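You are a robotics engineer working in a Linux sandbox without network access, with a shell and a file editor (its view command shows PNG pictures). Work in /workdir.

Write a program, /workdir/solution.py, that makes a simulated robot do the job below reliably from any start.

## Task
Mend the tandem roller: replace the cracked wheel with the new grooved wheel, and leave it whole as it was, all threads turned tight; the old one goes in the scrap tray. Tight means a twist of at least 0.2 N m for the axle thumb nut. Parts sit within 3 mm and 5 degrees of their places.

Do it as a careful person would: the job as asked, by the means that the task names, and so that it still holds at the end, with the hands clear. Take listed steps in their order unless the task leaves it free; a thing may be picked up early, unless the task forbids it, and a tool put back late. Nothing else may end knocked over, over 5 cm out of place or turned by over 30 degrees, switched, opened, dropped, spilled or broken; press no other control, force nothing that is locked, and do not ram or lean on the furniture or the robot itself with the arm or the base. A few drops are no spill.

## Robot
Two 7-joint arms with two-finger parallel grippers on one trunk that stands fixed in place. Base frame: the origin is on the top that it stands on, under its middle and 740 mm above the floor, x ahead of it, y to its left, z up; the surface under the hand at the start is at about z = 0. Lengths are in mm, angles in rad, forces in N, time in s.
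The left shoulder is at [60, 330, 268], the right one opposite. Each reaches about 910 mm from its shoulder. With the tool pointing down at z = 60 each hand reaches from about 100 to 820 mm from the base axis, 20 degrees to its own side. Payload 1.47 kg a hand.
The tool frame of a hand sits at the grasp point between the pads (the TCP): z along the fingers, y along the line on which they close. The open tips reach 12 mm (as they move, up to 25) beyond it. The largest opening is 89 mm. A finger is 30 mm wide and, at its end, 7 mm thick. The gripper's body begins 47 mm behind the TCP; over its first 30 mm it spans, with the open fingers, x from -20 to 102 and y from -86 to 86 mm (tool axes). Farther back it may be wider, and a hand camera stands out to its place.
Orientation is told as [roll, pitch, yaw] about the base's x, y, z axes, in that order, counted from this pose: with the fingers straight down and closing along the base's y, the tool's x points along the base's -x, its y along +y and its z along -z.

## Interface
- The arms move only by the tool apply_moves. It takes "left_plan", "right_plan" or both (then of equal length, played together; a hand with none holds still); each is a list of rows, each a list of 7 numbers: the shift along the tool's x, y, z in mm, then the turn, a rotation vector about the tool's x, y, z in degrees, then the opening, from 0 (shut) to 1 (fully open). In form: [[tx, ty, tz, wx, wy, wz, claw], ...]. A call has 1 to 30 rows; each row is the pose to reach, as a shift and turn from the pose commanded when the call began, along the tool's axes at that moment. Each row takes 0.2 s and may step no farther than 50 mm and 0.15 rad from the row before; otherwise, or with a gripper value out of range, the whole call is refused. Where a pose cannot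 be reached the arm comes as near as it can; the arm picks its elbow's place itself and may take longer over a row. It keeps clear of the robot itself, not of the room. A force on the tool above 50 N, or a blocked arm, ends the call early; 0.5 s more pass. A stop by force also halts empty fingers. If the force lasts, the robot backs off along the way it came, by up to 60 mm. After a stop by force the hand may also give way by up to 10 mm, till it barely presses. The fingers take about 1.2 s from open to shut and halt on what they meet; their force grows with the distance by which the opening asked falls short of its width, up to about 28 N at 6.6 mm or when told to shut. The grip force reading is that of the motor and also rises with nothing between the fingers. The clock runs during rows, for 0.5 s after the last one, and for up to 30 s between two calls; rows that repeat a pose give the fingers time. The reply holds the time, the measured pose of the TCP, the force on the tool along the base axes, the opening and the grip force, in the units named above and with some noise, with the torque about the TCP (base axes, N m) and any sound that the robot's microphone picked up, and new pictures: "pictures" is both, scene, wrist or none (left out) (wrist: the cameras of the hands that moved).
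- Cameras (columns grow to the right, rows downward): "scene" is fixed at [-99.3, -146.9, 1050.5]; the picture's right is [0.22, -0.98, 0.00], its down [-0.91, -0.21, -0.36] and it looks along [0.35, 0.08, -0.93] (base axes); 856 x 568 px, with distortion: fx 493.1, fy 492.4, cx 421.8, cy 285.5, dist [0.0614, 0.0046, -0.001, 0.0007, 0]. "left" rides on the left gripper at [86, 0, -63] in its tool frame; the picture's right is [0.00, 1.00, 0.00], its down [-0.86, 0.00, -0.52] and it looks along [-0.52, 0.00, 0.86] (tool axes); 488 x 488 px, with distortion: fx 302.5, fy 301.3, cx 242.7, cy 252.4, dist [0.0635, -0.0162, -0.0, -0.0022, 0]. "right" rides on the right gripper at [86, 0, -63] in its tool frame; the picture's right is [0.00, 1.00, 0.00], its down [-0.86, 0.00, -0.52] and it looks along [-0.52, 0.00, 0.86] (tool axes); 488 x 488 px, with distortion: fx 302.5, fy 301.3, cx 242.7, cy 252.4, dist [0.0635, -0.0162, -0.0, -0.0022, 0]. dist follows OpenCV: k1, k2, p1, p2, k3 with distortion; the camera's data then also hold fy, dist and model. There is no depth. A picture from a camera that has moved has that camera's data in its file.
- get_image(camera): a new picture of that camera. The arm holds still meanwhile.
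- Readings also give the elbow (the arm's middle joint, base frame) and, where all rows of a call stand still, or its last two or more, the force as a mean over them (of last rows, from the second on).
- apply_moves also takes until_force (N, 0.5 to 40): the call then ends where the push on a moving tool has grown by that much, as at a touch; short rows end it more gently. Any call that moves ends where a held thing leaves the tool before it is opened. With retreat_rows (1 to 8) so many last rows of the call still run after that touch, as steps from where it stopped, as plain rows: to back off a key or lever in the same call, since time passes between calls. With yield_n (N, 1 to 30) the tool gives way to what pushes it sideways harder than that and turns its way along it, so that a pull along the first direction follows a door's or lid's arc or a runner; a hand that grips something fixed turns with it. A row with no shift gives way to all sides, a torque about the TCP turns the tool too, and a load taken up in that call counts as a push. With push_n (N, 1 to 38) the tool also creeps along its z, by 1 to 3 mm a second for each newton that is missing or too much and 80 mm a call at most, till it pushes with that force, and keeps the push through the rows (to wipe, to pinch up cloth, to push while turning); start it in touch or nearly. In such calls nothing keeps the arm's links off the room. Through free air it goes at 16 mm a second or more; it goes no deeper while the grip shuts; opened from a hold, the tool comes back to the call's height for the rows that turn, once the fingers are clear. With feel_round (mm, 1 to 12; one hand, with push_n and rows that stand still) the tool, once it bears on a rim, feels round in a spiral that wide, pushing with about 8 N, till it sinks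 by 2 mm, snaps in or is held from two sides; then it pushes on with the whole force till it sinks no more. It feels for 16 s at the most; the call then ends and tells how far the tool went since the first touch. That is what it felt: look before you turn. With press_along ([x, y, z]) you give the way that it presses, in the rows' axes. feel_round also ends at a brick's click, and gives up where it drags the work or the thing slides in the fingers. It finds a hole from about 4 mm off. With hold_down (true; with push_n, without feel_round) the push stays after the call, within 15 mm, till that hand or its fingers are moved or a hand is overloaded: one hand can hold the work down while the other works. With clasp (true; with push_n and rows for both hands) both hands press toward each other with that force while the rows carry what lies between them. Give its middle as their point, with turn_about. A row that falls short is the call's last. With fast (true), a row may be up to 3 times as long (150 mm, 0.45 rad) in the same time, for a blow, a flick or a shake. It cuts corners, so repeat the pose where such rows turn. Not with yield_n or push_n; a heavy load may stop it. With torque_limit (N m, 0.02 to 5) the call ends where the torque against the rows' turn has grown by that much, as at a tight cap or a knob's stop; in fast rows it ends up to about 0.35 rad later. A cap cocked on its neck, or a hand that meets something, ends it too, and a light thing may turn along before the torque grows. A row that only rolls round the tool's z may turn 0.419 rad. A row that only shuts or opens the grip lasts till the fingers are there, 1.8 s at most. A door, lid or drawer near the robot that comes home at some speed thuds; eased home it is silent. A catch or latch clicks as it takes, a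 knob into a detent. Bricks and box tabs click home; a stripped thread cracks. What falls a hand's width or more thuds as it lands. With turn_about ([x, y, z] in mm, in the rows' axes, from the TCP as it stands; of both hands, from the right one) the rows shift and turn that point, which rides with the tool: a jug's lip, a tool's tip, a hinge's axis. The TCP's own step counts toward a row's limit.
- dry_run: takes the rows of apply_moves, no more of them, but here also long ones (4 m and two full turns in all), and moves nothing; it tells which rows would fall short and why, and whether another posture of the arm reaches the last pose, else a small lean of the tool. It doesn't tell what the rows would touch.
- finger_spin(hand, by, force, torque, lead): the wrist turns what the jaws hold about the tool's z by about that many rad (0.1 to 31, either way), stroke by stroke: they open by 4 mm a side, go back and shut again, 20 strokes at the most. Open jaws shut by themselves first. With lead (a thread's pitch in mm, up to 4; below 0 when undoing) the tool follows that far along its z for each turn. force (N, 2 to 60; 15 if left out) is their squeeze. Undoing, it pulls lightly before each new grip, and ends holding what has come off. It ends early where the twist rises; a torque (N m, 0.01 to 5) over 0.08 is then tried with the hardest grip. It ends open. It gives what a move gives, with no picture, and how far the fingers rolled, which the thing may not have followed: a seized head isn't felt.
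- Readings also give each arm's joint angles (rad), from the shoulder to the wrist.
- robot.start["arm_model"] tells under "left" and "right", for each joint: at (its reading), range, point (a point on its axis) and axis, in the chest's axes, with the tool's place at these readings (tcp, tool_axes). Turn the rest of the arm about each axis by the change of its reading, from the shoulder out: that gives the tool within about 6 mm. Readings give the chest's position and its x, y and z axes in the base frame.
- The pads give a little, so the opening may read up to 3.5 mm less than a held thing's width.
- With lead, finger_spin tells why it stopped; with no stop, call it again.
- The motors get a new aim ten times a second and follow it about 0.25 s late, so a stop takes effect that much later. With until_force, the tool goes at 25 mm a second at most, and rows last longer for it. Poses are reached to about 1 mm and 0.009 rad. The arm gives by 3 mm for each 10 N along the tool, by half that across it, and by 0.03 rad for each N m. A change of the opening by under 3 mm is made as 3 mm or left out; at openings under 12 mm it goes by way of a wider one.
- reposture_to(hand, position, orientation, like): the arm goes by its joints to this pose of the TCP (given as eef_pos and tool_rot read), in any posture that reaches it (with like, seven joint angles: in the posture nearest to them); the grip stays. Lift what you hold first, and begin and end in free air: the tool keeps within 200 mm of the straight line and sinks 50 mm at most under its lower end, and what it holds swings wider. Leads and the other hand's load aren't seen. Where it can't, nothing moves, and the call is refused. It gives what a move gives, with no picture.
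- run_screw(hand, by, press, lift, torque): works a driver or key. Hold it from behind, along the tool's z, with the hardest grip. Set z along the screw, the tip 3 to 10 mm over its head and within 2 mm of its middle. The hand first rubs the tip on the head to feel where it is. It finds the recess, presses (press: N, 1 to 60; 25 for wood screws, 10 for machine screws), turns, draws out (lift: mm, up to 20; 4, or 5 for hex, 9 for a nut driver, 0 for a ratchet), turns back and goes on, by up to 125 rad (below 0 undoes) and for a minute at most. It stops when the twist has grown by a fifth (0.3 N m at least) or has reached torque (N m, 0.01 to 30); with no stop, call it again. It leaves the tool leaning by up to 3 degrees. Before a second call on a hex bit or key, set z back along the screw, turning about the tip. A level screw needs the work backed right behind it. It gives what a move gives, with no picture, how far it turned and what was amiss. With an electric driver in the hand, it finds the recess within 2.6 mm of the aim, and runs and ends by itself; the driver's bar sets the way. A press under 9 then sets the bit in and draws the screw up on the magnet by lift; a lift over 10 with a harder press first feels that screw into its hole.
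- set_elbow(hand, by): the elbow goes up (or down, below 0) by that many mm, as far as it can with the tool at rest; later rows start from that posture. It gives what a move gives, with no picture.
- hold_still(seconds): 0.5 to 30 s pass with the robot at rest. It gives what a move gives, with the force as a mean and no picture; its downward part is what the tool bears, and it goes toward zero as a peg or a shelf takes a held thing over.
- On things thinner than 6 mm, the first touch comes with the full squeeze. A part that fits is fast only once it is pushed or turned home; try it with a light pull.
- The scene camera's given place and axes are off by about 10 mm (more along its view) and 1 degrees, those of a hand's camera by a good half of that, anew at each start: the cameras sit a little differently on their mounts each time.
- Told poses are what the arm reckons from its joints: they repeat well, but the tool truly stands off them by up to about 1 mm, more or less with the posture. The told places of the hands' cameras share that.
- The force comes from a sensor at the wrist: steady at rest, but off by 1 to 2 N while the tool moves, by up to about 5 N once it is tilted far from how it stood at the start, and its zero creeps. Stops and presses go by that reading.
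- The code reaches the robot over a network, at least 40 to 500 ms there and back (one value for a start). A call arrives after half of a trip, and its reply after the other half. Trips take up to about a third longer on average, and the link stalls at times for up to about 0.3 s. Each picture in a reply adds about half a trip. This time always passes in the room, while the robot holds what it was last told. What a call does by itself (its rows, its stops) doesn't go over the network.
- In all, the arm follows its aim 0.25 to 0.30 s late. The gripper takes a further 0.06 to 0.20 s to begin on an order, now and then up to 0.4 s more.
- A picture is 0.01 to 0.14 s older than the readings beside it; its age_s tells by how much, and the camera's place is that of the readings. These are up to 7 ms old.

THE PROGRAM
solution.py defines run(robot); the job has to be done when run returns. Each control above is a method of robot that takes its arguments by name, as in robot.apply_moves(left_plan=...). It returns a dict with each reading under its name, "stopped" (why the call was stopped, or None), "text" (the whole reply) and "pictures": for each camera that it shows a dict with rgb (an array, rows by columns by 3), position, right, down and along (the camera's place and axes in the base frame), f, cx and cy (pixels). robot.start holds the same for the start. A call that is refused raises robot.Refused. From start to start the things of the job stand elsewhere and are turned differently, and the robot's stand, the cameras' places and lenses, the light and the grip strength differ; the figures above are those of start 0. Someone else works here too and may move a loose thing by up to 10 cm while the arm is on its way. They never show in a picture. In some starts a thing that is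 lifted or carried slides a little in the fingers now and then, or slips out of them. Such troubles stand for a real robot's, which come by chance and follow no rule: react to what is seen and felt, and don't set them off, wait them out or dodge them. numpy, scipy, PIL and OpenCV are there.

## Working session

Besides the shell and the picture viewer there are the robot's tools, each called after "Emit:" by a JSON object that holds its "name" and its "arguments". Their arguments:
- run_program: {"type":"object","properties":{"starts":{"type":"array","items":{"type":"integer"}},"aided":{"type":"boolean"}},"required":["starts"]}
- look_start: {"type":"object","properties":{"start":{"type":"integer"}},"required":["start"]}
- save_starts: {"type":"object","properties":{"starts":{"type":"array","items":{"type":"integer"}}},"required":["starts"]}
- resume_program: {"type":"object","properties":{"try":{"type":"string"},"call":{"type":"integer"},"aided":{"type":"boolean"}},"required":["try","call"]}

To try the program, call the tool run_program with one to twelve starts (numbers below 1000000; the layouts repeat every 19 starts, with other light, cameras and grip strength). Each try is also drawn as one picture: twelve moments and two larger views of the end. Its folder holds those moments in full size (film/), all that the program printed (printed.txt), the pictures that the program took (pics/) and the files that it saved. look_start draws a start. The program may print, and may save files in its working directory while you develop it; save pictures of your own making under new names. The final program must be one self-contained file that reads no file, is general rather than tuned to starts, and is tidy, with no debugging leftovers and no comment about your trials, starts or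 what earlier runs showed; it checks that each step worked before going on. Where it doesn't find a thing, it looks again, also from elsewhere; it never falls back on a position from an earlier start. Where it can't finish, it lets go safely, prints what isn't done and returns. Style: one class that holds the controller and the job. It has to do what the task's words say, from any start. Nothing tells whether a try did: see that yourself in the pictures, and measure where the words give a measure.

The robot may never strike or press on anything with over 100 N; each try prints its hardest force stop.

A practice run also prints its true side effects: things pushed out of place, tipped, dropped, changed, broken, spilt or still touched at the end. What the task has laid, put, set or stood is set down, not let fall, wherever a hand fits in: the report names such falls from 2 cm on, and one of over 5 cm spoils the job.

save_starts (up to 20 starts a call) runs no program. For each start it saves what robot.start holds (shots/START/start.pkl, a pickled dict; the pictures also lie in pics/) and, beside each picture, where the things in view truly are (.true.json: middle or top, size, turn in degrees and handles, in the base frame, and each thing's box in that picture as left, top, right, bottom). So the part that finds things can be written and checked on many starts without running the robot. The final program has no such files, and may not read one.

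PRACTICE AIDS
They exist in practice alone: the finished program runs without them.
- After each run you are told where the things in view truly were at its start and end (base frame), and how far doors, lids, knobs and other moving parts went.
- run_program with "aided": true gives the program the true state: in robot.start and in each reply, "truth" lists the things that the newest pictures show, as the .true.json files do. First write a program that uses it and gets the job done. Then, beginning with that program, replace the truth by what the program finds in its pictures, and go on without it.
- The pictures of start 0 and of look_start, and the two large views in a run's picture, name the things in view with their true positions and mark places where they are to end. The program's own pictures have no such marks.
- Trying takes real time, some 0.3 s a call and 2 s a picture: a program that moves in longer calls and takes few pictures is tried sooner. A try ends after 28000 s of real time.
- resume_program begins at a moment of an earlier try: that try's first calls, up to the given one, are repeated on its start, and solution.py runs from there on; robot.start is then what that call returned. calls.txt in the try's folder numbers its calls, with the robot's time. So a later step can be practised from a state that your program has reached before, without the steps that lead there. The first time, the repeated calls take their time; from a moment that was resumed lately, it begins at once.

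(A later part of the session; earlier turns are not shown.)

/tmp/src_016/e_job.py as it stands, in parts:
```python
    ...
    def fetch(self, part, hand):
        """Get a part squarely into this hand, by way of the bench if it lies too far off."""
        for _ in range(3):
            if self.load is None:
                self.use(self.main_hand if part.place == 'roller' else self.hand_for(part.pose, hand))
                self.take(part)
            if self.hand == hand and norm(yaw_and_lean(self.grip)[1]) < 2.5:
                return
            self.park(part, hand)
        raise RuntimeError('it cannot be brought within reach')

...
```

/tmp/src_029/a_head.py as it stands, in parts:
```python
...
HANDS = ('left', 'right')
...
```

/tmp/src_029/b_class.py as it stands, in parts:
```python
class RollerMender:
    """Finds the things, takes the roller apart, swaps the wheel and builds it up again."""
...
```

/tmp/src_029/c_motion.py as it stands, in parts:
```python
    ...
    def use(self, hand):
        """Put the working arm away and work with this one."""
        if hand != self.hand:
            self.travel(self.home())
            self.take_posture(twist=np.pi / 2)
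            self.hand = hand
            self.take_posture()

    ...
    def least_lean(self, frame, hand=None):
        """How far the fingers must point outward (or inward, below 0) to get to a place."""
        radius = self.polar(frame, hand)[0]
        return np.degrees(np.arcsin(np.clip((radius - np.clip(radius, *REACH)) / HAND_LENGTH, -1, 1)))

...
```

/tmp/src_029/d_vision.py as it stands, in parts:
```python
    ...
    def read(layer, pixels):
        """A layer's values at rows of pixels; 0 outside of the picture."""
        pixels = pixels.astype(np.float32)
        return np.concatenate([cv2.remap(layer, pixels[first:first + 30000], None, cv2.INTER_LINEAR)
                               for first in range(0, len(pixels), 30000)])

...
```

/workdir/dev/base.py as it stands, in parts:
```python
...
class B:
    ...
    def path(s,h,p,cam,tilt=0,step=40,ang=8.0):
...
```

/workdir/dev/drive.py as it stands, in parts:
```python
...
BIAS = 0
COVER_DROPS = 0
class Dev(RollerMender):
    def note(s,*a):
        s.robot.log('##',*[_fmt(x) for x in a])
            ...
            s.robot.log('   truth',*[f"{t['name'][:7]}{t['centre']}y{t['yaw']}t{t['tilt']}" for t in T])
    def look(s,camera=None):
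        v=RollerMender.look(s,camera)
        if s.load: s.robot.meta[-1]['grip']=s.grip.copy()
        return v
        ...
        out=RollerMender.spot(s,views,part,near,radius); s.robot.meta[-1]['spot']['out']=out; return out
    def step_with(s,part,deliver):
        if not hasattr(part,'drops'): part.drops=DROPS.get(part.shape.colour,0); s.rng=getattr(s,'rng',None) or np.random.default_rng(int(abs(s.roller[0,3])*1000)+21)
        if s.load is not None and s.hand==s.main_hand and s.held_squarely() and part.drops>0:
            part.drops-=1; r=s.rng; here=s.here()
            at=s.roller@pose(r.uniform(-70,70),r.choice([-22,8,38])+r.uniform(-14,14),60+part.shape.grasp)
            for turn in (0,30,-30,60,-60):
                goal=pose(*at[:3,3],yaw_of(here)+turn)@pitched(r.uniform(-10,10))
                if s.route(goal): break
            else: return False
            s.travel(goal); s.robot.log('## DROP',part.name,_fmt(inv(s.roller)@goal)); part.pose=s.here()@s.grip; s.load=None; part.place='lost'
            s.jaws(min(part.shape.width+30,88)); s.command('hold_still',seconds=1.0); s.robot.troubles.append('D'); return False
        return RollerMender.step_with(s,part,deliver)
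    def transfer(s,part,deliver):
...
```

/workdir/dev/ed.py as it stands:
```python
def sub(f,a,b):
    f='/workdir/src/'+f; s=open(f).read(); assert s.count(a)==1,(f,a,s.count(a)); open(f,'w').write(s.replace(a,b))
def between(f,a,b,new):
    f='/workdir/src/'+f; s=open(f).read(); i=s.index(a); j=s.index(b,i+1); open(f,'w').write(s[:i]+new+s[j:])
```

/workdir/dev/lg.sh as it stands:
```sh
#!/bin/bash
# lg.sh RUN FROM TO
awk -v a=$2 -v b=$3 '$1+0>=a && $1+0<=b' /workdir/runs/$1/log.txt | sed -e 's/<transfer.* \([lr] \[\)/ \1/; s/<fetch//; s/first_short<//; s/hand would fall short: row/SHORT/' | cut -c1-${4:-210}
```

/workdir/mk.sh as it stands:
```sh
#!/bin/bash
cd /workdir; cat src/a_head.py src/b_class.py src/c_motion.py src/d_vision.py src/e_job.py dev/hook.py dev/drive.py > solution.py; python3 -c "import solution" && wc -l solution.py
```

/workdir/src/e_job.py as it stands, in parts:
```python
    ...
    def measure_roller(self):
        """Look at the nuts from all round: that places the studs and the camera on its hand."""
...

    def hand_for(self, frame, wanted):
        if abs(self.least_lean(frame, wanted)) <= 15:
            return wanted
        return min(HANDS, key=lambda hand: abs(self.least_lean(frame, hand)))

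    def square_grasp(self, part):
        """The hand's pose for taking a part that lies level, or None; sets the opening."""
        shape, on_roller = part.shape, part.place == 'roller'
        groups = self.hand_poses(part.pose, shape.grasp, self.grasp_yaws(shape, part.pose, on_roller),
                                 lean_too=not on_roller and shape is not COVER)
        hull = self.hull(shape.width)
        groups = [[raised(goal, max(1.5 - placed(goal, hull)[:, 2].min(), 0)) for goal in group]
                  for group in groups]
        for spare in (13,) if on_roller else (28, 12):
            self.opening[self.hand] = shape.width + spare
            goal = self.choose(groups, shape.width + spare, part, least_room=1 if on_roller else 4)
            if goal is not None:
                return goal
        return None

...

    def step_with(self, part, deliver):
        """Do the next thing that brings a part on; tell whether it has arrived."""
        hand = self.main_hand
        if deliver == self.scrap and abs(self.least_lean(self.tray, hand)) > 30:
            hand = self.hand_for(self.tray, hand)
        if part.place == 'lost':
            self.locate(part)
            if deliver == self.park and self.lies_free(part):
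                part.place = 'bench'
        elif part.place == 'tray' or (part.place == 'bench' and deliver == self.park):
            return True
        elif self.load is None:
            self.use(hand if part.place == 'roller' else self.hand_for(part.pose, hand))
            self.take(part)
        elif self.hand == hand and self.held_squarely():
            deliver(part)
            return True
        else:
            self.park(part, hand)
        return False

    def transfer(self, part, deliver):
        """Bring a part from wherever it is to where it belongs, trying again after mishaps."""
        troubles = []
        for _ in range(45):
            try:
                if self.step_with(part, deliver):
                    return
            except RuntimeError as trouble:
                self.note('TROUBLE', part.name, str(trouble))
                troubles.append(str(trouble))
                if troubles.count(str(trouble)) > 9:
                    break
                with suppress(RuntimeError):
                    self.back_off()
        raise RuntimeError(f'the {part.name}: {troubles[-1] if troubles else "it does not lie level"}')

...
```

Emit:
{"name": "run_program", "arguments": {"starts": [570,575,588,572,579,580,571,573,574,576,582,584]}}

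```text
start 570: the program ran to its end; ended at 1080 s after 626 calls; force stops 0; side effects: none; picture: runs/040_start570/film.png
truly, at the start (base frame, mm): grooved wheel middle [317.0, 239.0, 7.0], turned 117.0 degrees; grooved wheel middle [135.0, 61.0, 13.0], turned -90.0 degrees; carriage cover middle [143.0, 100.0, 34.0], turned -90.0 degrees; axle thumb nut middle [135.0, 139.0, 45.0], turned -90.0 degrees; axle thumb nut middle [135.0, 61.0, 45.0], turned -90.0 degrees; cracked wheel middle [135.0, 139.0, 13.0], turned -90.0 degrees; scrap tray top [120.0, -200.0, 4.0], turned -90.0 degrees; leaflet middle [494.0, 183.0, 133.0], turned -85.0 degrees
truly, at the end (base frame, mm): grooved wheel middle [135.0, 139.0, 13.0], turned -172.0 degrees; grooved wheel middle [135.0, 61.0, 13.0], turned -90.0 degrees; carriage cover middle [143.0, 99.0, 33.0], turned -91.0 degrees; axle thumb nut middle [135.0, 139.0, 45.0], turned 19.0 degrees; axle thumb nut middle [135.0, 61.0, 45.0], turned 72.0 degrees; cracked wheel middle [124.0, -192.0, 11.0], turned -86.0 degrees; scrap tray top [120.0, -200.0, 4.0], turned -90.0 degrees; spline coil middle [850.0, 515.0, 434.0], turned 85.0 degrees
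The roller is mended, and the cracked wheel lies in the scrap tray.
181:thumb :it left the fingers 225:cover:it left the fingers 276:cracke:it does not come to rest where it  314:cracke:it does not come to rest where it  350:cracke:it left the fingers 419:cover:the fingers did not close on it tw0.30 529:thumb :it slid in the fingers tw0.30

start 575: the program ran to its end; ended at 903 s after 669 calls; force stops 0; side effects: none; picture: runs/040_start575/film.png
truly, at the start (base frame, mm): grooved wheel middle [296.0, 436.0, 7.0], turned 127.0 degrees; grooved wheel middle [185.0, 211.0, 13.0], turned -90.0 degrees; carriage cover middle [193.0, 250.0, 34.0], turned -90.0 degrees; axle thumb nut middle [185.0, 289.0, 45.0], turned -90.0 degrees; axle thumb nut middle [185.0, 211.0, 45.0], turned -90.0 degrees; cracked wheel middle [185.0, 289.0, 13.0], turned -90.0 degrees; scrap tray top [170.0, -50.0, 4.0], turned -90.0 degrees; leaflet middle [523.0, 240.0, 133.0], turned -97.0 degrees; tandem roller carriage middle [193.0, 250.0, 24.0], turned -90.0 degrees; scrap tray middle [170.0, -50.0, 15.0], turned -90.0 degrees
truly, at the end (base frame, mm): grooved wheel middle [185.0, 289.0, 13.0], turned -12.0 degrees; grooved wheel middle [185.0, 211.0, 13.0], turned -91.0 degrees; carriage cover middle [193.0, 251.0, 33.0], turned -91.0 degrees; axle thumb nut middle [185.0, 289.0, 45.0], turned -133.0 degrees; axle thumb nut middle [185.0, 211.0, 45.0], turned 166.0 degrees; cracked wheel middle [169.0, -50.0, 11.0], turned -91.0 degrees; scrap tray top [170.0, -50.0, 4.0], turned -90.0 degrees; leaflet middle [523.0, 240.0, 133.0], turned -97.0 degrees
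The roller is mended, and the cracked wheel lies in the scrap tray.
tw0.31 tw0.34

start 588: the program ran to its end; ended at 949 s after 641 calls; force stops 0; side effects: none; picture: runs/040_start588/film.png
truly, at the start (base frame, mm): grooved wheel middle [139.0, 586.0, 7.0], turned 158.0 degrees; grooved wheel middle [185.0, 211.0, 13.0], turned -90.0 degrees; carriage cover middle [193.0, 250.0, 34.0], turned -90.0 degrees; axle thumb nut middle [185.0, 289.0, 45.0], turned -90.0 degrees; axle thumb nut middle [185.0, 211.0, 45.0], turned -90.0 degrees; cracked wheel middle [185.0, 289.0, 13.0], turned -90.0 degrees; scrap tray top [170.0, -50.0, 4.0], turned -90.0 degrees; leaflet middle [469.0, 329.0, 133.0], turned -78.0 degrees; short offcut middle [805.0, 4.0, 422.0], turned 88.0 degrees; tandem roller carriage middle [193.0, 250.0, 24.0], turned -90.0 degrees; short offcut middle [870.0, 16.0, 422.0], turned 89.0 degrees; scrap tray middle [170.0, -50.0, 15.0], turned -90.0 degrees
truly, at the end (base frame, mm): grooved wheel middle [185.0, 288.0, 13.0], turned -51.0 degrees; grooved wheel middle [185.0, 211.0, 13.0], turned -88.0 degrees; carriage cover middle [193.0, 249.0, 33.0], turned -90.0 degrees; axle thumb nut middle [185.0, 289.0, 45.0], turned -48.0 degrees; axle thumb nut middle [185.0, 211.0, 45.0], turned 167.0 degrees; cracked wheel middle [169.0, -51.0, 11.0], turned -90.0 degrees; scrap tray top [170.0, -50.0, 4.0], turned -90.0 degrees; leaflet middle [469.0, 329.0, 133.0], turned -78.0 degrees; gasket reel middle [900.0, -250.0, 464.0], turned 94.0 degrees
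The roller is mended, and the cracked wheel lies in the scrap tray.
tw0.36 tw0.30

start 572: the program ran to its end; ended at 719 s after 501 calls; force stops 0; side effects: none; picture: runs/040_start572/film.png
truly, at the start (base frame, mm): grooved wheel middle [269.0, 237.0, 7.0], turned 64.0 degrees; grooved wheel middle [185.0, 61.0, 13.0], turned -90.0 degrees; carriage cover middle [193.0, 100.0, 34.0], turned -90.0 degrees; axle thumb nut middle [185.0, 139.0, 45.0], turned -90.0 degrees; axle thumb nut middle [185.0, 61.0, 45.0], turned -90.0 degrees; cracked wheel middle [185.0, 139.0, 13.0], turned -90.0 degrees; scrap tray top [170.0, -200.0, 4.0], turned -90.0 degrees; leaflet middle [517.0, 10.0, 133.0], turned -89.0 degrees; tandem roller carriage middle [193.0, 100.0, 24.0], turned -90.0 degrees; scrap tray middle [170.0, -200.0, 15.0], turned -90.0 degrees
truly, at the end (base frame, mm): grooved wheel middle [186.0, 139.0, 13.0], turned 46.0 degrees; grooved wheel middle [185.0, 61.0, 13.0], turned -93.0 degrees; carriage cover middle [193.0, 100.0, 33.0], turned -90.0 degrees; axle thumb nut middle [185.0, 139.0, 45.0], turned -64.0 degrees; axle thumb nut middle [185.0, 61.0, 45.0], turned -111.0 degrees; cracked wheel middle [170.0, -199.0, 11.0], turned -88.0 degrees; scrap tray top [170.0, -200.0, 4.0], turned -90.0 degrees
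The roller is mended, and the cracked wheel lies in the scrap tray.
315:cover:the fingers did not close on it tw0.38 tw0.33

start 579: the program ran to its end; ended at 860 s after 524 calls; force stops 0; side effects: none; picture: runs/040_start579/film.png
truly, at the start (base frame, mm): grooved wheel middle [66.0, 173.0, 7.0], turned 85.0 degrees; grooved wheel middle [185.0, 61.0, 13.0], turned -90.0 degrees; carriage cover middle [193.0, 100.0, 34.0], turned -90.0 degrees; axle thumb nut middle [185.0, 139.0, 45.0], turned -90.0 degrees; axle thumb nut middle [185.0, 61.0, 45.0], turned -90.0 degrees; cracked wheel middle [185.0, 139.0, 13.0], turned -90.0 degrees; scrap tray top [170.0, -200.0, 4.0], turned -90.0 degrees; leaflet middle [535.0, 32.0, 133.0], turned -81.0 degrees; tandem roller carriage middle [193.0, 100.0, 24.0], turned -90.0 degrees
truly, at the end (base frame, mm): grooved wheel middle [186.0, 140.0, 13.0], turned -13.0 degrees; grooved wheel middle [186.0, 61.0, 13.0], turned -90.0 degrees; carriage cover middle [194.0, 100.0, 33.0], turned -90.0 degrees; axle thumb nut middle [186.0, 140.0, 45.0], turned -53.0 degrees; axle thumb nut middle [186.0, 62.0, 45.0], turned -111.0 degrees; cracked wheel middle [170.0, -201.0, 11.0], turned -84.0 degrees; scrap tray top [170.0, -200.0, 4.0], turned -90.0 degrees
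The roller is mended, and the cracked wheel lies in the scrap tray.
tw0.35 423:thumb :it left the fingers p p p tw0.32

start 580: the program ran to its end; ended at 771 s after 456 calls; force stops 0; side effects: none; picture: runs/040_start580/film.png
truly, at the start (base frame, mm): grooved wheel middle [323.0, 131.0, 7.0], turned -101.0 degrees; grooved wheel middle [235.0, -189.0, 13.0], turned -90.0 degrees; carriage cover middle [243.0, -150.0, 34.0], turned -90.0 degrees; axle thumb nut middle [235.0, -111.0, 45.0], turned -90.0 degrees; axle thumb nut middle [235.0, -189.0, 45.0], turned -90.0 degrees; cracked wheel middle [235.0, -111.0, 13.0], turned -90.0 degrees; leaflet middle [561.0, -165.0, 133.0], turned -87.0 degrees; scrap tray middle [220.0, -450.0, 15.0], turned -90.0 degrees; tandem roller carriage middle [243.0, -150.0, 24.0], turned -90.0 degrees
truly, at the end (base frame, mm): grooved wheel middle [235.0, -111.0, 13.0], turned -57.0 degrees; grooved wheel middle [235.0, -189.0, 13.0], turned -91.0 degrees; carriage cover middle [243.0, -150.0, 33.0], turned -91.0 degrees; axle thumb nut middle [235.0, -111.0, 45.0], turned -110.0 degrees; axle thumb nut middle [235.0, -189.0, 45.0], turned -8.0 degrees; cracked wheel middle [220.0, -450.0, 11.0], turned -90.0 degrees; scrap tray top [220.0, -450.0, 4.0], turned -90.0 degrees
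The roller is mended, and the cracked wheel lies in the scrap tray.
tw0.32 tw0.33

start 571: the program ran to its end; ended at 724 s after 446 calls; force stops 0; side effects: none; picture: runs/040_start571/film.png
truly, at the start (base frame, mm): grooved wheel middle [679.0, 167.0, 7.0], turned 22.0 degrees; grooved wheel middle [511.0, 65.0, 13.0], turned 180.0 degrees; spacer collar middle [511.0, 65.0, 25.0], turned 180.0 degrees; carriage cover middle [550.0, 57.0, 34.0], turned 180.0 degrees; axle thumb nut middle [589.0, 65.0, 45.0], turned 180.0 degrees; axle thumb nut middle [511.0, 65.0, 45.0], turned 180.0 degrees; cracked wheel middle [589.0, 65.0, 13.0], turned 180.0 degrees; scrap tray top [250.0, 80.0, 4.0], turned 180.0 degrees; tandem roller carriage middle [550.0, 57.0, 24.0], turned 180.0 degrees; scrap tray middle [250.0, 80.0, 15.0], turned 180.0 degrees; leaflet middle [667.0, -162.0, 133.0], turned -175.0 degrees
truly, at the end (base frame, mm): grooved wheel middle [589.0, 64.0, 13.0], turned -52.0 degrees; grooved wheel middle [510.0, 65.0, 13.0], turned -179.0 degrees; carriage cover middle [549.0, 57.0, 33.0], turned 179.0 degrees; axle thumb nut middle [589.0, 65.0, 45.0], turned -156.0 degrees; axle thumb nut middle [511.0, 65.0, 45.0], turned -42.0 degrees; cracked wheel middle [250.0, 81.0, 11.0], turned 0.0 degrees; scrap tray top [250.0, 80.0, 4.0], turned 180.0 degrees; short offcut middle [304.0, -555.0, 422.0], turned -2.0 degrees
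The roller is mended, and the cracked wheel lies in the scrap tray.
tw0.30 tw0.30

start 573: the program ran to its end; ended at 687 s after 463 calls; force stops 0; side effects: none; picture: runs/040_start573/film.png
truly, at the start (base frame, mm): grooved wheel middle [715.0, 26.0, 7.0], turned 53.0 degrees; spacer collar middle [589.0, 65.0, 25.0], turned 180.0 degrees; grooved wheel middle [511.0, 65.0, 13.0], turned 180.0 degrees; spacer collar middle [511.0, 65.0, 25.0], turned 180.0 degrees; carriage cover middle [550.0, 57.0, 34.0], turned 180.0 degrees; axle thumb nut middle [589.0, 65.0, 45.0], turned 180.0 degrees; axle thumb nut middle [511.0, 65.0, 45.0], turned 180.0 degrees; cracked wheel middle [589.0, 65.0, 13.0], turned 180.0 degrees; scrap tray top [250.0, 80.0, 4.0], turned 180.0 degrees; tandem roller carriage middle [550.0, 57.0, 24.0], turned 180.0 degrees; leaflet middle [659.0, -190.0, 133.0], turned -164.0 degrees; scrap tray middle [250.0, 80.0, 15.0], turned 180.0 degrees; short offcut middle [304.0, -555.0, 422.0], turned -2.0 degrees
truly, at the end (base frame, mm): grooved wheel middle [588.0, 64.0, 13.0], turned -43.0 degrees; spacer collar middle [588.0, 64.0, 25.0], turned -141.0 degrees; grooved wheel middle [511.0, 65.0, 13.0], turned 180.0 degrees; spacer collar middle [510.0, 65.0, 25.0], turned 180.0 degrees; carriage cover middle [549.0, 57.0, 33.0], turned 179.0 degrees; axle thumb nut middle [589.0, 65.0, 45.0], turned -159.0 degrees; axle thumb nut middle [511.0, 65.0, 45.0], turned -44.0 degrees; cracked wheel middle [249.0, 80.0, 11.0], turned 0.0 degrees; scrap tray top [250.0, 80.0, 4.0], turned 180.0 degrees; short offcut middle [304.0, -555.0, 422.0], turned -2.0 degrees; short offcut middle [316.0, -620.0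, 422.0], turned -1.0 degrees; short offcut middle [303.0, -685.0, 422.0], turned 3.0 degrees
The roller is mended, and the cracked wheel lies in the scrap tray.
tw0.32 tw0.29

start 574: the program ran to its end; ended at 734 s after 464 calls; force stops 0; side effects: none; picture: runs/040_start574/film.png
truly, at the start (base frame, mm): grooved wheel middle [622.0, 153.0, 7.0], turned 89.0 degrees; grooved wheel middle [511.0, 65.0, 13.0], turned 180.0 degrees; carriage cover middle [550.0, 57.0, 34.0], turned 180.0 degrees; axle thumb nut middle [589.0, 65.0, 45.0], turned 180.0 degrees; axle thumb nut middle [511.0, 65.0, 45.0], turned 180.0 degrees; cracked wheel middle [589.0, 65.0, 13.0], turned 180.0 degrees; scrap tray top [250.0, 80.0, 4.0], turned 180.0 degrees; leaflet middle [595.0, -148.0, 133.0], turned 178.0 degrees; tandem roller carriage middle [550.0, 57.0, 24.0], turned 180.0 degrees; scrap tray middle [250.0, 80.0, 15.0], turned 180.0 degrees
truly, at the end (base frame, mm): grooved wheel middle [589.0, 65.0, 13.0], turned 31.0 degrees; grooved wheel middle [511.0, 65.0, 13.0], turned 180.0 degrees; carriage cover middle [549.0, 57.0, 33.0], turned 180.0 degrees; axle thumb nut middle [589.0, 65.0, 45.0], turned -154.0 degrees; axle thumb nut middle [511.0, 65.0, 45.0], turned -110.0 degrees; cracked wheel middle [250.0, 81.0, 11.0], turned 0.0 degrees; scrap tray top [250.0, 80.0, 4.0], turned 180.0 degrees
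The roller is mended, and the cracked wheel lies in the scrap tray.
tw0.34 tw0.32

start 576: the program ran to its end; ended at 677 s after 460 calls; force stops 0; side effects: none; picture: runs/040_start576/film.png
truly, at the start (base frame, mm): grooved wheel middle [339.0, 81.0, 7.0], turned -165.0 degrees; spacer collar middle [511.0, -65.0, 25.0], turned 0.0 degrees; grooved wheel middle [589.0, -65.0, 13.0], turned 0.0 degrees; spacer collar middle [589.0, -65.0, 25.0], turned 0.0 degrees; carriage cover middle [550.0, -57.0, 34.0], turned 0.0 degrees; axle thumb nut middle [511.0, -65.0, 45.0], turned 0.0 degrees; axle thumb nut middle [589.0, -65.0, 45.0], turned 0.0 degrees; cracked wheel middle [511.0, -65.0, 13.0], turned 0.0 degrees; scrap tray top [850.0, -80.0, 4.0], turned 0.0 degrees; leaflet middle [661.0, 203.0, 133.0], turned -10.0 degrees; tandem roller carriage middle [550.0, -57.0, 24.0], turned 0.0 degrees
truly, at the end (base frame, mm): grooved wheel middle [511.0, -65.0, 13.0], turned 96.0 degrees; spacer collar middle [511.0, -65.0, 25.0], turned -72.0 degrees; grooved wheel middle [589.0, -65.0, 13.0], turned 0.0 degrees; spacer collar middle [589.0, -65.0, 25.0], turned 0.0 degrees; carriage cover middle [551.0, -57.0, 33.0], turned -1.0 degrees; axle thumb nut middle [511.0, -65.0, 45.0], turned 64.0 degrees; axle thumb nut middle [589.0, -65.0, 45.0], turned 30.0 degrees; cracked wheel middle [849.0, -80.0, 11.0], turned -174.0 degrees; short offcut middle [796.0, 555.0, 422.0], turned 178.0 degrees; short offcut middle [784.0, 620.0, 422.0], turned 179.0 degrees
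The roller is mended, and the cracked wheel lies in the scrap tray.
tw0.35 tw0.31

start 582: the program ran to its end; ended at 719 s after 451 calls; force stops 0; side effects: none; picture: runs/040_start582/film.png
truly, at the start (base frame, mm): grooved wheel middle [143.0, -9.0, 7.0], turned 161.0 degrees; grooved wheel middle [489.0, -65.0, 13.0], turned 0.0 degrees; carriage cover middle [450.0, -57.0, 34.0], turned 0.0 degrees; axle thumb nut middle [411.0, -65.0, 45.0], turned 0.0 degrees; axle thumb nut middle [489.0, -65.0, 45.0], turned 0.0 degrees; cracked wheel middle [411.0, -65.0, 13.0], turned 0.0 degrees; scrap tray top [750.0, -80.0, 4.0], turned 0.0 degrees; leaflet middle [585.0, 208.0, 133.0], turned 19.0 degrees; tandem roller carriage middle [450.0, -57.0, 24.0], turned 0.0 degrees; scrap tray middle [750.0, -80.0, 15.0], turned 0.0 degrees
truly, at the end (base frame, mm): grooved wheel middle [410.0, -65.0, 13.0], turned 71.0 degrees; grooved wheel middle [489.0, -65.0, 13.0], turned 0.0 degrees; carriage cover middle [450.0, -56.0, 33.0], turned 0.0 degrees; axle thumb nut middle [411.0, -65.0, 45.0], turned 62.0 degrees; axle thumb nut middle [489.0, -65.0, 45.0], turned 62.0 degrees; cracked wheel middle [739.0, -80.0, 11.0], turned 90.0 degrees; scrap tray top [750.0, -80.0, 4.0], turned 0.0 degrees; short offcut middle [696.0, 555.0, 422.0], turned 178.0 degrees; short offcut middle [684.0, 620.0, 422.0], turned 179.0 degrees; short offcut middle [697.0, 685.0, 422.0], turned -177.0 degrees
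The roller is mended, and the cracked wheel lies in the scrap tray.
tw0.35 tw0.30

start 584: the program ran to its end; ended at 792 s after 509 calls; force stops 0; side effects: none; picture: runs/040_start584/film.png
truly, at the start (base frame, mm): grooved wheel middle [188.0, -94.0, 7.0], turned -79.0 degrees; grooved wheel middle [389.0, -65.0, 13.0], turned 0.0 degrees; carriage cover middle [350.0, -57.0, 34.0], turned 0.0 degrees; axle thumb nut middle [311.0, -65.0, 45.0], turned 0.0 degrees; axle thumb nut middle [389.0, -65.0, 45.0], turned 0.0 degrees; cracked wheel middle [311.0, -65.0, 13.0], turned 0.0 degrees; scrap tray top [650.0, -80.0, 4.0], turned 0.0 degrees; leaflet middle [481.0, 155.0, 133.0], turned 8.0 degrees; tandem roller carriage middle [350.0, -57.0, 24.0], turned 0.0 degrees; scrap tray middle [650.0, -80.0, 15.0], turned 0.0 degrees
truly, at the end (base frame, mm): grooved wheel middle [311.0, -65.0, 13.0], turned -140.0 degrees; grooved wheel middle [389.0, -65.0, 13.0], turned 0.0 degrees; carriage cover middle [350.0, -56.0, 33.0], turned 0.0 degrees; axle thumb nut middle [311.0, -65.0, 45.0], turned -28.0 degrees; axle thumb nut middle [389.0, -65.0, 45.0], turned 66.0 degrees; cracked wheel middle [651.0, -79.0, 11.0], turned -179.0 degrees; scrap tray top [650.0, -80.0, 4.0], turned 0.0 degrees; short offcut middle [596.0, 555.0, 422.0], turned 178.0 degrees; short offcut middle [584.0, 620.0, 422.0], turned 179.0 degrees; short offcut middle [596.0, 685.0, 422.0], turned -177.0 degrees
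The roller is mended, and the cracked wheel lies in the scrap tray.
289:spacer:the fingers did not close on it p tw0.40 tw0.33
```

```bash
cd /workdir; rm -rf /tmp/src_040; cp -r src /tmp/src_040; dev/lg.sh 040_start570 262 372 215 | grep -v " dry \| pic " | sed -e 's/q \[[^]]*\]//; s/Tz [^ ]*//; s/apply_ //' | cut -c1-190
```

```text
262 439.0 ## on roller brown <135.3 140.6 6.0 y-90.1 l0.0> 0.51
263 441.0 follow<settle<take<step_with r [135.3, 140.2, 52.1] yaw 0.0 lean 0.1 F [-0.1, 0.6, -0.2]  w 60.8 g 0.1 
264 443.1 feel<take<step_with<step_with r [135.2, 140.3, 30.4] yaw -0.1 lean 0.1 F [0.0, 0.5, -0.2]  w 60.8 g 0.0 
265 445.4 jaws<close_on<take<step_with r [135.2, 140.2, 30.6] yaw -0.1 lean 0.1 F [-0.2, 0.5, 0.0]  w 48.0 g 27.0 
265 445.4 ## hold cracked wheel
266 449.7 feel<take<step_with<step_with r [135.5, 141.0, 81.1] yaw -0.1 lean 0.1 F [0.1, 0.4, -0.8]  w 48.0 g 27.0 
269 453.9 follow<travel<view_tray<scrap r [129.5, -176.6, 125.9] yaw 64.9 lean 7.7 F [-0.1, 0.3, -0.9]  w 48.0 g 27.0 
270 453.9 ## recognise red <120.3 -200.0 0.0 y90.0 l0.0> 0.68
273 458.4 follow<travel<lay<scrap r [122.9, -185.3, 76.9] yaw 0.0 lean 7.3 F [0.1, 0.3, -0.6]  w 48.0 g 27.3 
274 459.6 set_el travel<lay<scrap<step_with r [122.9, -185.3, 77.1] yaw 0.1 lean 7.3 F [0.1, 0.2, -0.6]  w 48.0 g 26.7  right hand out of reach, approached as far as the a
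275 460.9 feel<lay<scrap<step_with r [122.7, -185.6, 75.7] yaw 0.1 lean 7.3 F [0.1, 0.2, -0.7]  w 48.0 g 27.2  right hand out of reach, approached as far as the arm
276 462.2 feel<lay<scrap<step_with r [122.7, -185.5, 75.8] yaw 0.1 lean 7.3 F [0.1, 0.2, -0.7]  w 48.0 g 26.8  right hand out of reach, approached as far as the arm
276 462.2 ## TROUBLE cracked wheel it does not come to rest where it should
277 463.9 feel<back_off r [122.6, -184.8, 89.7] yaw 0.1 lean 7.3 F [0.1, 0.1, -0.7]  w 48.0 g 27.2 
280 467.5 follow<travel<lay<park r [314.9, -19.1, 68.6] yaw -60.0 lean 0.2 F [-0.3, 0.3, -0.7]  w 48.0 g 27.3 
281 470.2 feel<lay<park<step_with r [315.1, -19.5, 36.5] yaw -59.9 lean 0.2 F [0.0, 0.4, -0.8]  w 48.0 g 26.6 
282 472.7 feel<lay<park<step_with r [315.3, -19.6, 24.5] yaw -60.0 lean 0.2 F [0.1, 0.5, -0.1]  w 48.0 g 27.2  stopped in row 8 (right hand): the force on the tool 
283 474.2 jaws<let_go<lay<park r [315.2, -19.7, 24.5] yaw -60.0 lean 0.2 F [-0.2, 0.4, -0.3]  w 60.0 g 0.1 
284 475.7 follow<let_go<lay<park r [315.4, -18.7, 69.7] yaw -60.0 lean 0.2 F [0.1, 0.5, -0.4]  w 60.0 g 0.1 
287 478.1 follow<travel<views_round<locate r [315.1, -19.6, 135.3] yaw -64.6 lean 0.2 F [-0.3, 0.4, -0.4]  w 88.8 g 0.1 
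291 483.6 follow<travel<views_round<locate r [315.1, -20.0, 134.5] yaw 50.7 lean 0.1 F [-0.2, 0.3, -0.4]  w 88.8 g 0.1 
295 489.1 follow<travel<views_round<locate r [315.7, -20.2, 135.1] yaw 165.7 lean 0.4 F [-0.2, 0.4, -0.3]  w 88.8 g 0.0 
296 489.1 ## spot brown <314.9 -18.6 13.8 y-116.5 l178.4> 1.58 43
296 489.1 ## located astray <315.2 -19.0 0.0 y-1.4 l0.0>
299 498.8 follow<travel<approach<take r [315.2, -18.4, 86.4] yaw -47.3 lean 0.3 F [0.1, 0.1, -0.2]  w 76.0 g 0.0 
300 500.1 follow<travel<approach<take r [314.7, -18.7, 83.7] yaw -54.3 lean 0.2 F [0.1, 0.3, -0.1]  w 76.0 g 0.1 
301 501.3 follow<settle<take<step_with r [315.4, -19.2, 75.3] yaw -54.3 lean 0.2 F [-0.1, 0.3, -0.1]  w 76.0 g 0.1 
302 504.8 feel<take<step_with<step_with r [315.0, -19.1, 24.3] yaw -54.4 lean 0.3 F [-0.2, 0.4, 0.0]  w 76.0 g 0.2 
303 507.3 jaws<close_on<take<step_with r [315.2, -19.0, 24.7] yaw -54.4 lean 0.3 F [-0.1, 0.5, 0.1]  w 47.6 g 27.3 
303 507.3 ## hold cracked wheel
304 512.0 feel<take<step_with<step_with r [314.9, -18.8, 80.4] yaw -54.4 lean 0.3 F [-0.2, 0.3, -0.7]  w 47.6 g 27.1 
307 516.9 follow<travel<view_tray<scrap r [129.4, -180.9, 128.0] yaw 65.0 lean 9.4 F [0.1, 0.4, -0.8]  w 47.6 g 27.3 
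308 516.9 ## recognise red <120.5 -200.0 0.0 y90.0 l0.0> 0.76
311 521.4 follow<travel<lay<scrap r [121.2, -185.2, 76.4] yaw 0.3 lean 7.8 F [-0.1, 0.6, -0.4]  w 47.6 g 27.1 
312 522.6 set_el travel<lay<scrap<step_with r [121.1, -185.3, 76.4] yaw 0.3 lean 7.8 F [-0.1, 0.3, -0.7]  w 47.6 g 27.2  right hand out of reach, approached as far as the
313 523.7 feel<lay<scrap<step_with r [121.1, -185.3, 76.4] yaw 0.3 lean 7.8 F [-0.1, 0.4, -0.7]  w 47.6 g 27.1  right hand out of reach, approached as far as the a
314 525.2 feel<lay<scrap<step_with r [121.2, -185.4, 74.2] yaw 0.3 lean 7.8 F [0.0, 0.3, -0.6]  w 47.6 g 27.1  right hand out of reach, approached as far as the arm
314 525.2 ## TROUBLE cracked wheel it does not come to rest where it should
315 526.9 feel<back_off r [121.8, -185.3, 90.3] yaw 0.3 lean 7.8 F [-0.2, 0.3, -0.9]  w 47.6 g 26.8 
318 530.5 follow<travel<lay<park r [316.1, -19.3, 69.8] yaw -60.1 lean 0.6 F [-0.1, 0.4, -0.8]  w 47.6 g 27.0 
319 533.2 feel<lay<park<step_with r [314.0, -19.8, 37.0] yaw -60.1 lean 0.1 F [0.0, 0.4, -0.6]  w 47.6 g 26.9 
320 535.9 feel<lay<park<step_with r [315.2, -18.7, 24.5] yaw -60.1 lean 0.1 F [0.3, 0.3, 0.0]  w 47.6 g 26.8  stopped in row 9 (right hand): the force on the tool c
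321 537.4 jaws<let_go<lay<park r [315.1, -18.7, 24.5] yaw -60.0 lean 0.1 F [0.1, 0.4, -0.3]  w 59.6 g 0.0 
322 538.9 follow<let_go<lay<park r [314.8, -19.1, 69.6] yaw -60.1 lean 0.1 F [-0.1, 0.3, -0.4]  w 59.6 g 0.1 
325 541.3 follow<travel<views_round<locate r [314.7, -19.2, 134.8] yaw -64.0 lean 0.1 F [0.0, 0.4, -0.5]  w 88.8 g 0.1 
329 546.7 follow<travel<views_round<locate r [315.5, -18.5, 134.8] yaw 50.4 lean 0.1 F [0.1, 0.5, -0.4]  w 88.8 g 0.0 
333 552.2 follow<travel<views_round<locate r [315.5, -18.6, 134.6] yaw 165.8 lean 0.2 F [0.0, 0.5, -0.2]  w 88.8 g 0.1 
334 552.2 ## spot brown <315.0 -18.1 13.7 y-147.7 l179.4> 1.58 44
334 552.2 ## located astray <315.1 -18.2 0.0 y4.2 l0.0>
337 561.9 follow<travel<approach<take r [314.8, -18.8, 86.4] yaw -47.1 lean 0.2 F [0.1, 0.6, -0.1]  w 75.6 g 0.1 
338 563.2 follow<travel<approach<take r [314.7, -17.9, 84.9] yaw -54.1 lean 0.3 F [0.0, 0.7, -0.1]  w 75.6 g 0.0 
339 564.5 follow<settle<take<step_with r [315.5, -18.1, 74.4] yaw -54.5 lean 0.2 F [0.3, 0.5, -0.1]  w 75.6 g 0.0 
340 567.9 feel<take<step_with<step_with r [315.0, -18.2, 24.9] yaw -54.1 lean 0.2 F [0.1, 0.5, 0.0]  w 75.6 g 0.0 
341 570.2 jaws<close_on<take<step_with r [315.1, -18.2, 24.9] yaw -54.1 lean 0.2 F [0.1, 0.4, 0.2]  w 46.8 g 27.5 
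341 570.2 ## hold cracked wheel
342 574.9 feel<take<step_with<step_with r [314.7, -18.3, 81.5] yaw -54.1 lean 0.2 F [0.1, 0.6, -0.6]  w 46.8 g 27.5 
345 579.8 follow<travel<view_tray<scrap r [129.7, -180.9, 124.7] yaw 65.1 lean 9.5 F [0.3, 0.5, -0.8]  w 46.8 g 27.3 
346 579.8 ## recognise red <120.5 -199.7 0.0 y90.0 l0.0> 0.71
349 585.0 follow<travel<lay<scrap r [122.0, -184.5, 79.5] yaw 3.6 lean 7.5 F [0.1, 0.5, -0.2]  w 24.8 g 1.1  stopped in row 9 (right hand): the held thing left th
350 586.9 hold_s follow<travel<lay<scrap r [122.0, -184.5, 79.5] yaw 3.6 lean 7.5 F [0.0, 0.5, -0.2]  w 0.0 g 20.8 
350 586.9 ## TROUBLE cracked wheel it left the fingers
351 588.4 jaws<back_off r [122.0, -184.5, 79.5] yaw 3.6 lean 7.5 F [0.1, 0.5, -0.2]  w 12.0 g 0.0 
352 589.9 feel<back_off r [122.0, -184.7, 90.7] yaw 3.6 lean 7.5 F [0.2, 0.3, -0.4]  w 12.0 g 0.0 
355 593.0 follow<travel<views_round<locate r [150.1, -117.8, 134.9] yaw -48.3 lean 0.2 F [0.2, 0.5, -0.2]  w 88.4 g 0.0 
356 594.8 set_el travel<views_round<locate<step_with r [150.0, -117.9, 134.7] yaw -48.2 lean 0.2 F [0.3, 0.6, 0.0]  w 88.4 g 0.1  right hand out of reach, approached a
360 600.3 follow<travel<views_round<locate r [150.1, -118.5, 135.1] yaw 66.9 lean 0.2 F [0.0, 0.5, -0.2]  w 88.4 g 0.1 
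361 601.7 set_el travel<views_round<locate<step_with r [150.0, -118.6, 134.9] yaw 67.0 lean 0.2 F [0.1, 0.5, 0.0]  w 88.4 g 0.1  right hand out of reach, approached as
365 607.2 follow<travel<views_round<locate r [150.8, -118.4, 134.8] yaw -178.1 lean 0.2 F [0.0, 0.5, -0.1]  w 88.4 g 0.0 
366 608.8 set_el travel<views_round<locate<step_with r [150.7, -118.4, 134.7] yaw -178.1 lean 0.2 F [-0.1, 0.5, 0.0]  w 88.4 g 0.1  right hand out of reach, approache
367 608.8 ## spot brown <124.7 -190.5 18.2 y-106.2 l176.3> 1.13 109
367 608.8 ## located tray <124.5 -191.4 4.2 y-96.6 l3.7>
370 618.4 follow<travel<approach<take r [300.1, 228.4, 89.6] yaw -31.3 lean 0.2 F [0.0, 0.3, -0.2]  w 76.4 g 0.1 
371 620.1 follow<travel<approach<take r [316.4, 263.7, 85.0] yaw -53.0 lean 0.1 F [-0.1, 0.6, -0.4]  w 76.4 g 0.1 
372 620.1 ## recognise white <316.8 239.9 0.0 y0.0 l0.0> 1.00
```

```bash
cd /workdir; cat > /tmp/e.py <<'E'
import sys; sys.path.insert(0,'dev')
from ed import *
between('e_job.py','    def hand_for(self, frame, wanted):','    def square_grasp','''    def hand_for(self, frame, wanted, lean):
        """The wanted hand if it gets to a place with this lean, else the one that leans least."""
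        return min(HANDS, key=lambda hand: (max(abs(self.least_lean(frame, hand)), lean),
                                            hand != wanted))

''')
sub('e_job.py','''    def step_with(self, part, deliver):
        """Do the next thing that brings a part on; tell whether it has arrived."""
        hand = self.main_hand
        if deliver == self.scrap and abs(self.least_lean(self.tray, hand)) > 30:
            hand = self.hand_for(self.tray, hand)
''','''    def step_with(self, part, deliver, lean):
        """Do the next thing that brings a part on; tell whether it has arrived."""
        hand = self.main_hand
        if deliver == self.scrap:
            hand = self.hand_for(self.tray, hand, 2 * lean)
''')
sub('e_job.py','''            self.use(hand if part.place == 'roller' else self.hand_for(part.pose, hand))
''','''            self.use(self.main_hand if part.place == 'roller'
                     else self.hand_for(part.pose, hand, lean))
''')
sub('e_job.py','''                if self.step_with(part, deliver):
''','''                if self.step_with(part, deliver, lean=0 if troubles else 15):
''')
E
python3 /tmp/e.py; python3 - <<'E'
p='/workdir/dev/drive.py'; s=open(p).read()
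s=s.replace('def step_with(s,part,deliver):','def step_with(s,part,deliver,lean):').replace('RollerMender.step_with(s,part,deliver)','RollerMender.step_with(s,part,deliver,lean)')
s=s.replace('COVER_DROPS = 0\n','COVER_DROPS = 0\nOTHER_HAND = False\n')
s=s.replace('    def look(s,camera=None):','''    def measure_roller(s):
        if OTHER_HAND:
            s.main_hand=[h for h in HANDS if h!=s.main_hand][0]; s.use(s.main_hand)
        return RollerMender.measure_roller(s)
    def look(s,camera=None):''')
open(p,'w').write(s)
E
sed -i 's/^OTHER_HAND = False/OTHER_HAND = True/' dev/drive.py; ./mk.sh; python3 dev/lint.py; for r in runs/0{23,30,40}_start*; do s=${r##*start}; echo -n "$((s%19)):$(grep -m1 'close_on' $r/log.txt | awk '{print $5}') "; done; grep -m3 "## calib\|## leaflet" runs/040_start570/log.txt
```

```text
1632 solution.py
unused methods []
unused globals []
9:l 5: 10:r 6:r 12:r 2:l 14:r 16:r 4:l 11:l 17:l 0:l 0:l 2:l 5:r 6:r 10:r 12:r 14:r 15:r 16:r 18:r 9:l 1:l 0:r 1:l 2:l 3:l 4:l 5:r 6:r 9:l 10:r 12:r 14:r 18:r 41 58.1 ## leaflet <400.3 182.4 0.0 y-85.9 l0.0> 20.84
82 102.7 ## calibrate 18 [-1.8, 0.29, -0.35, -0.2, 0.48, -0.18, 22.32, 3.37, -0.27] 0.23
82 102.7 ## calibrate 18 [-1.8, 0.29, -0.3, -0.19, 0.48, -0.18, 0.01, -0.02, -0.02] 0.24
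```

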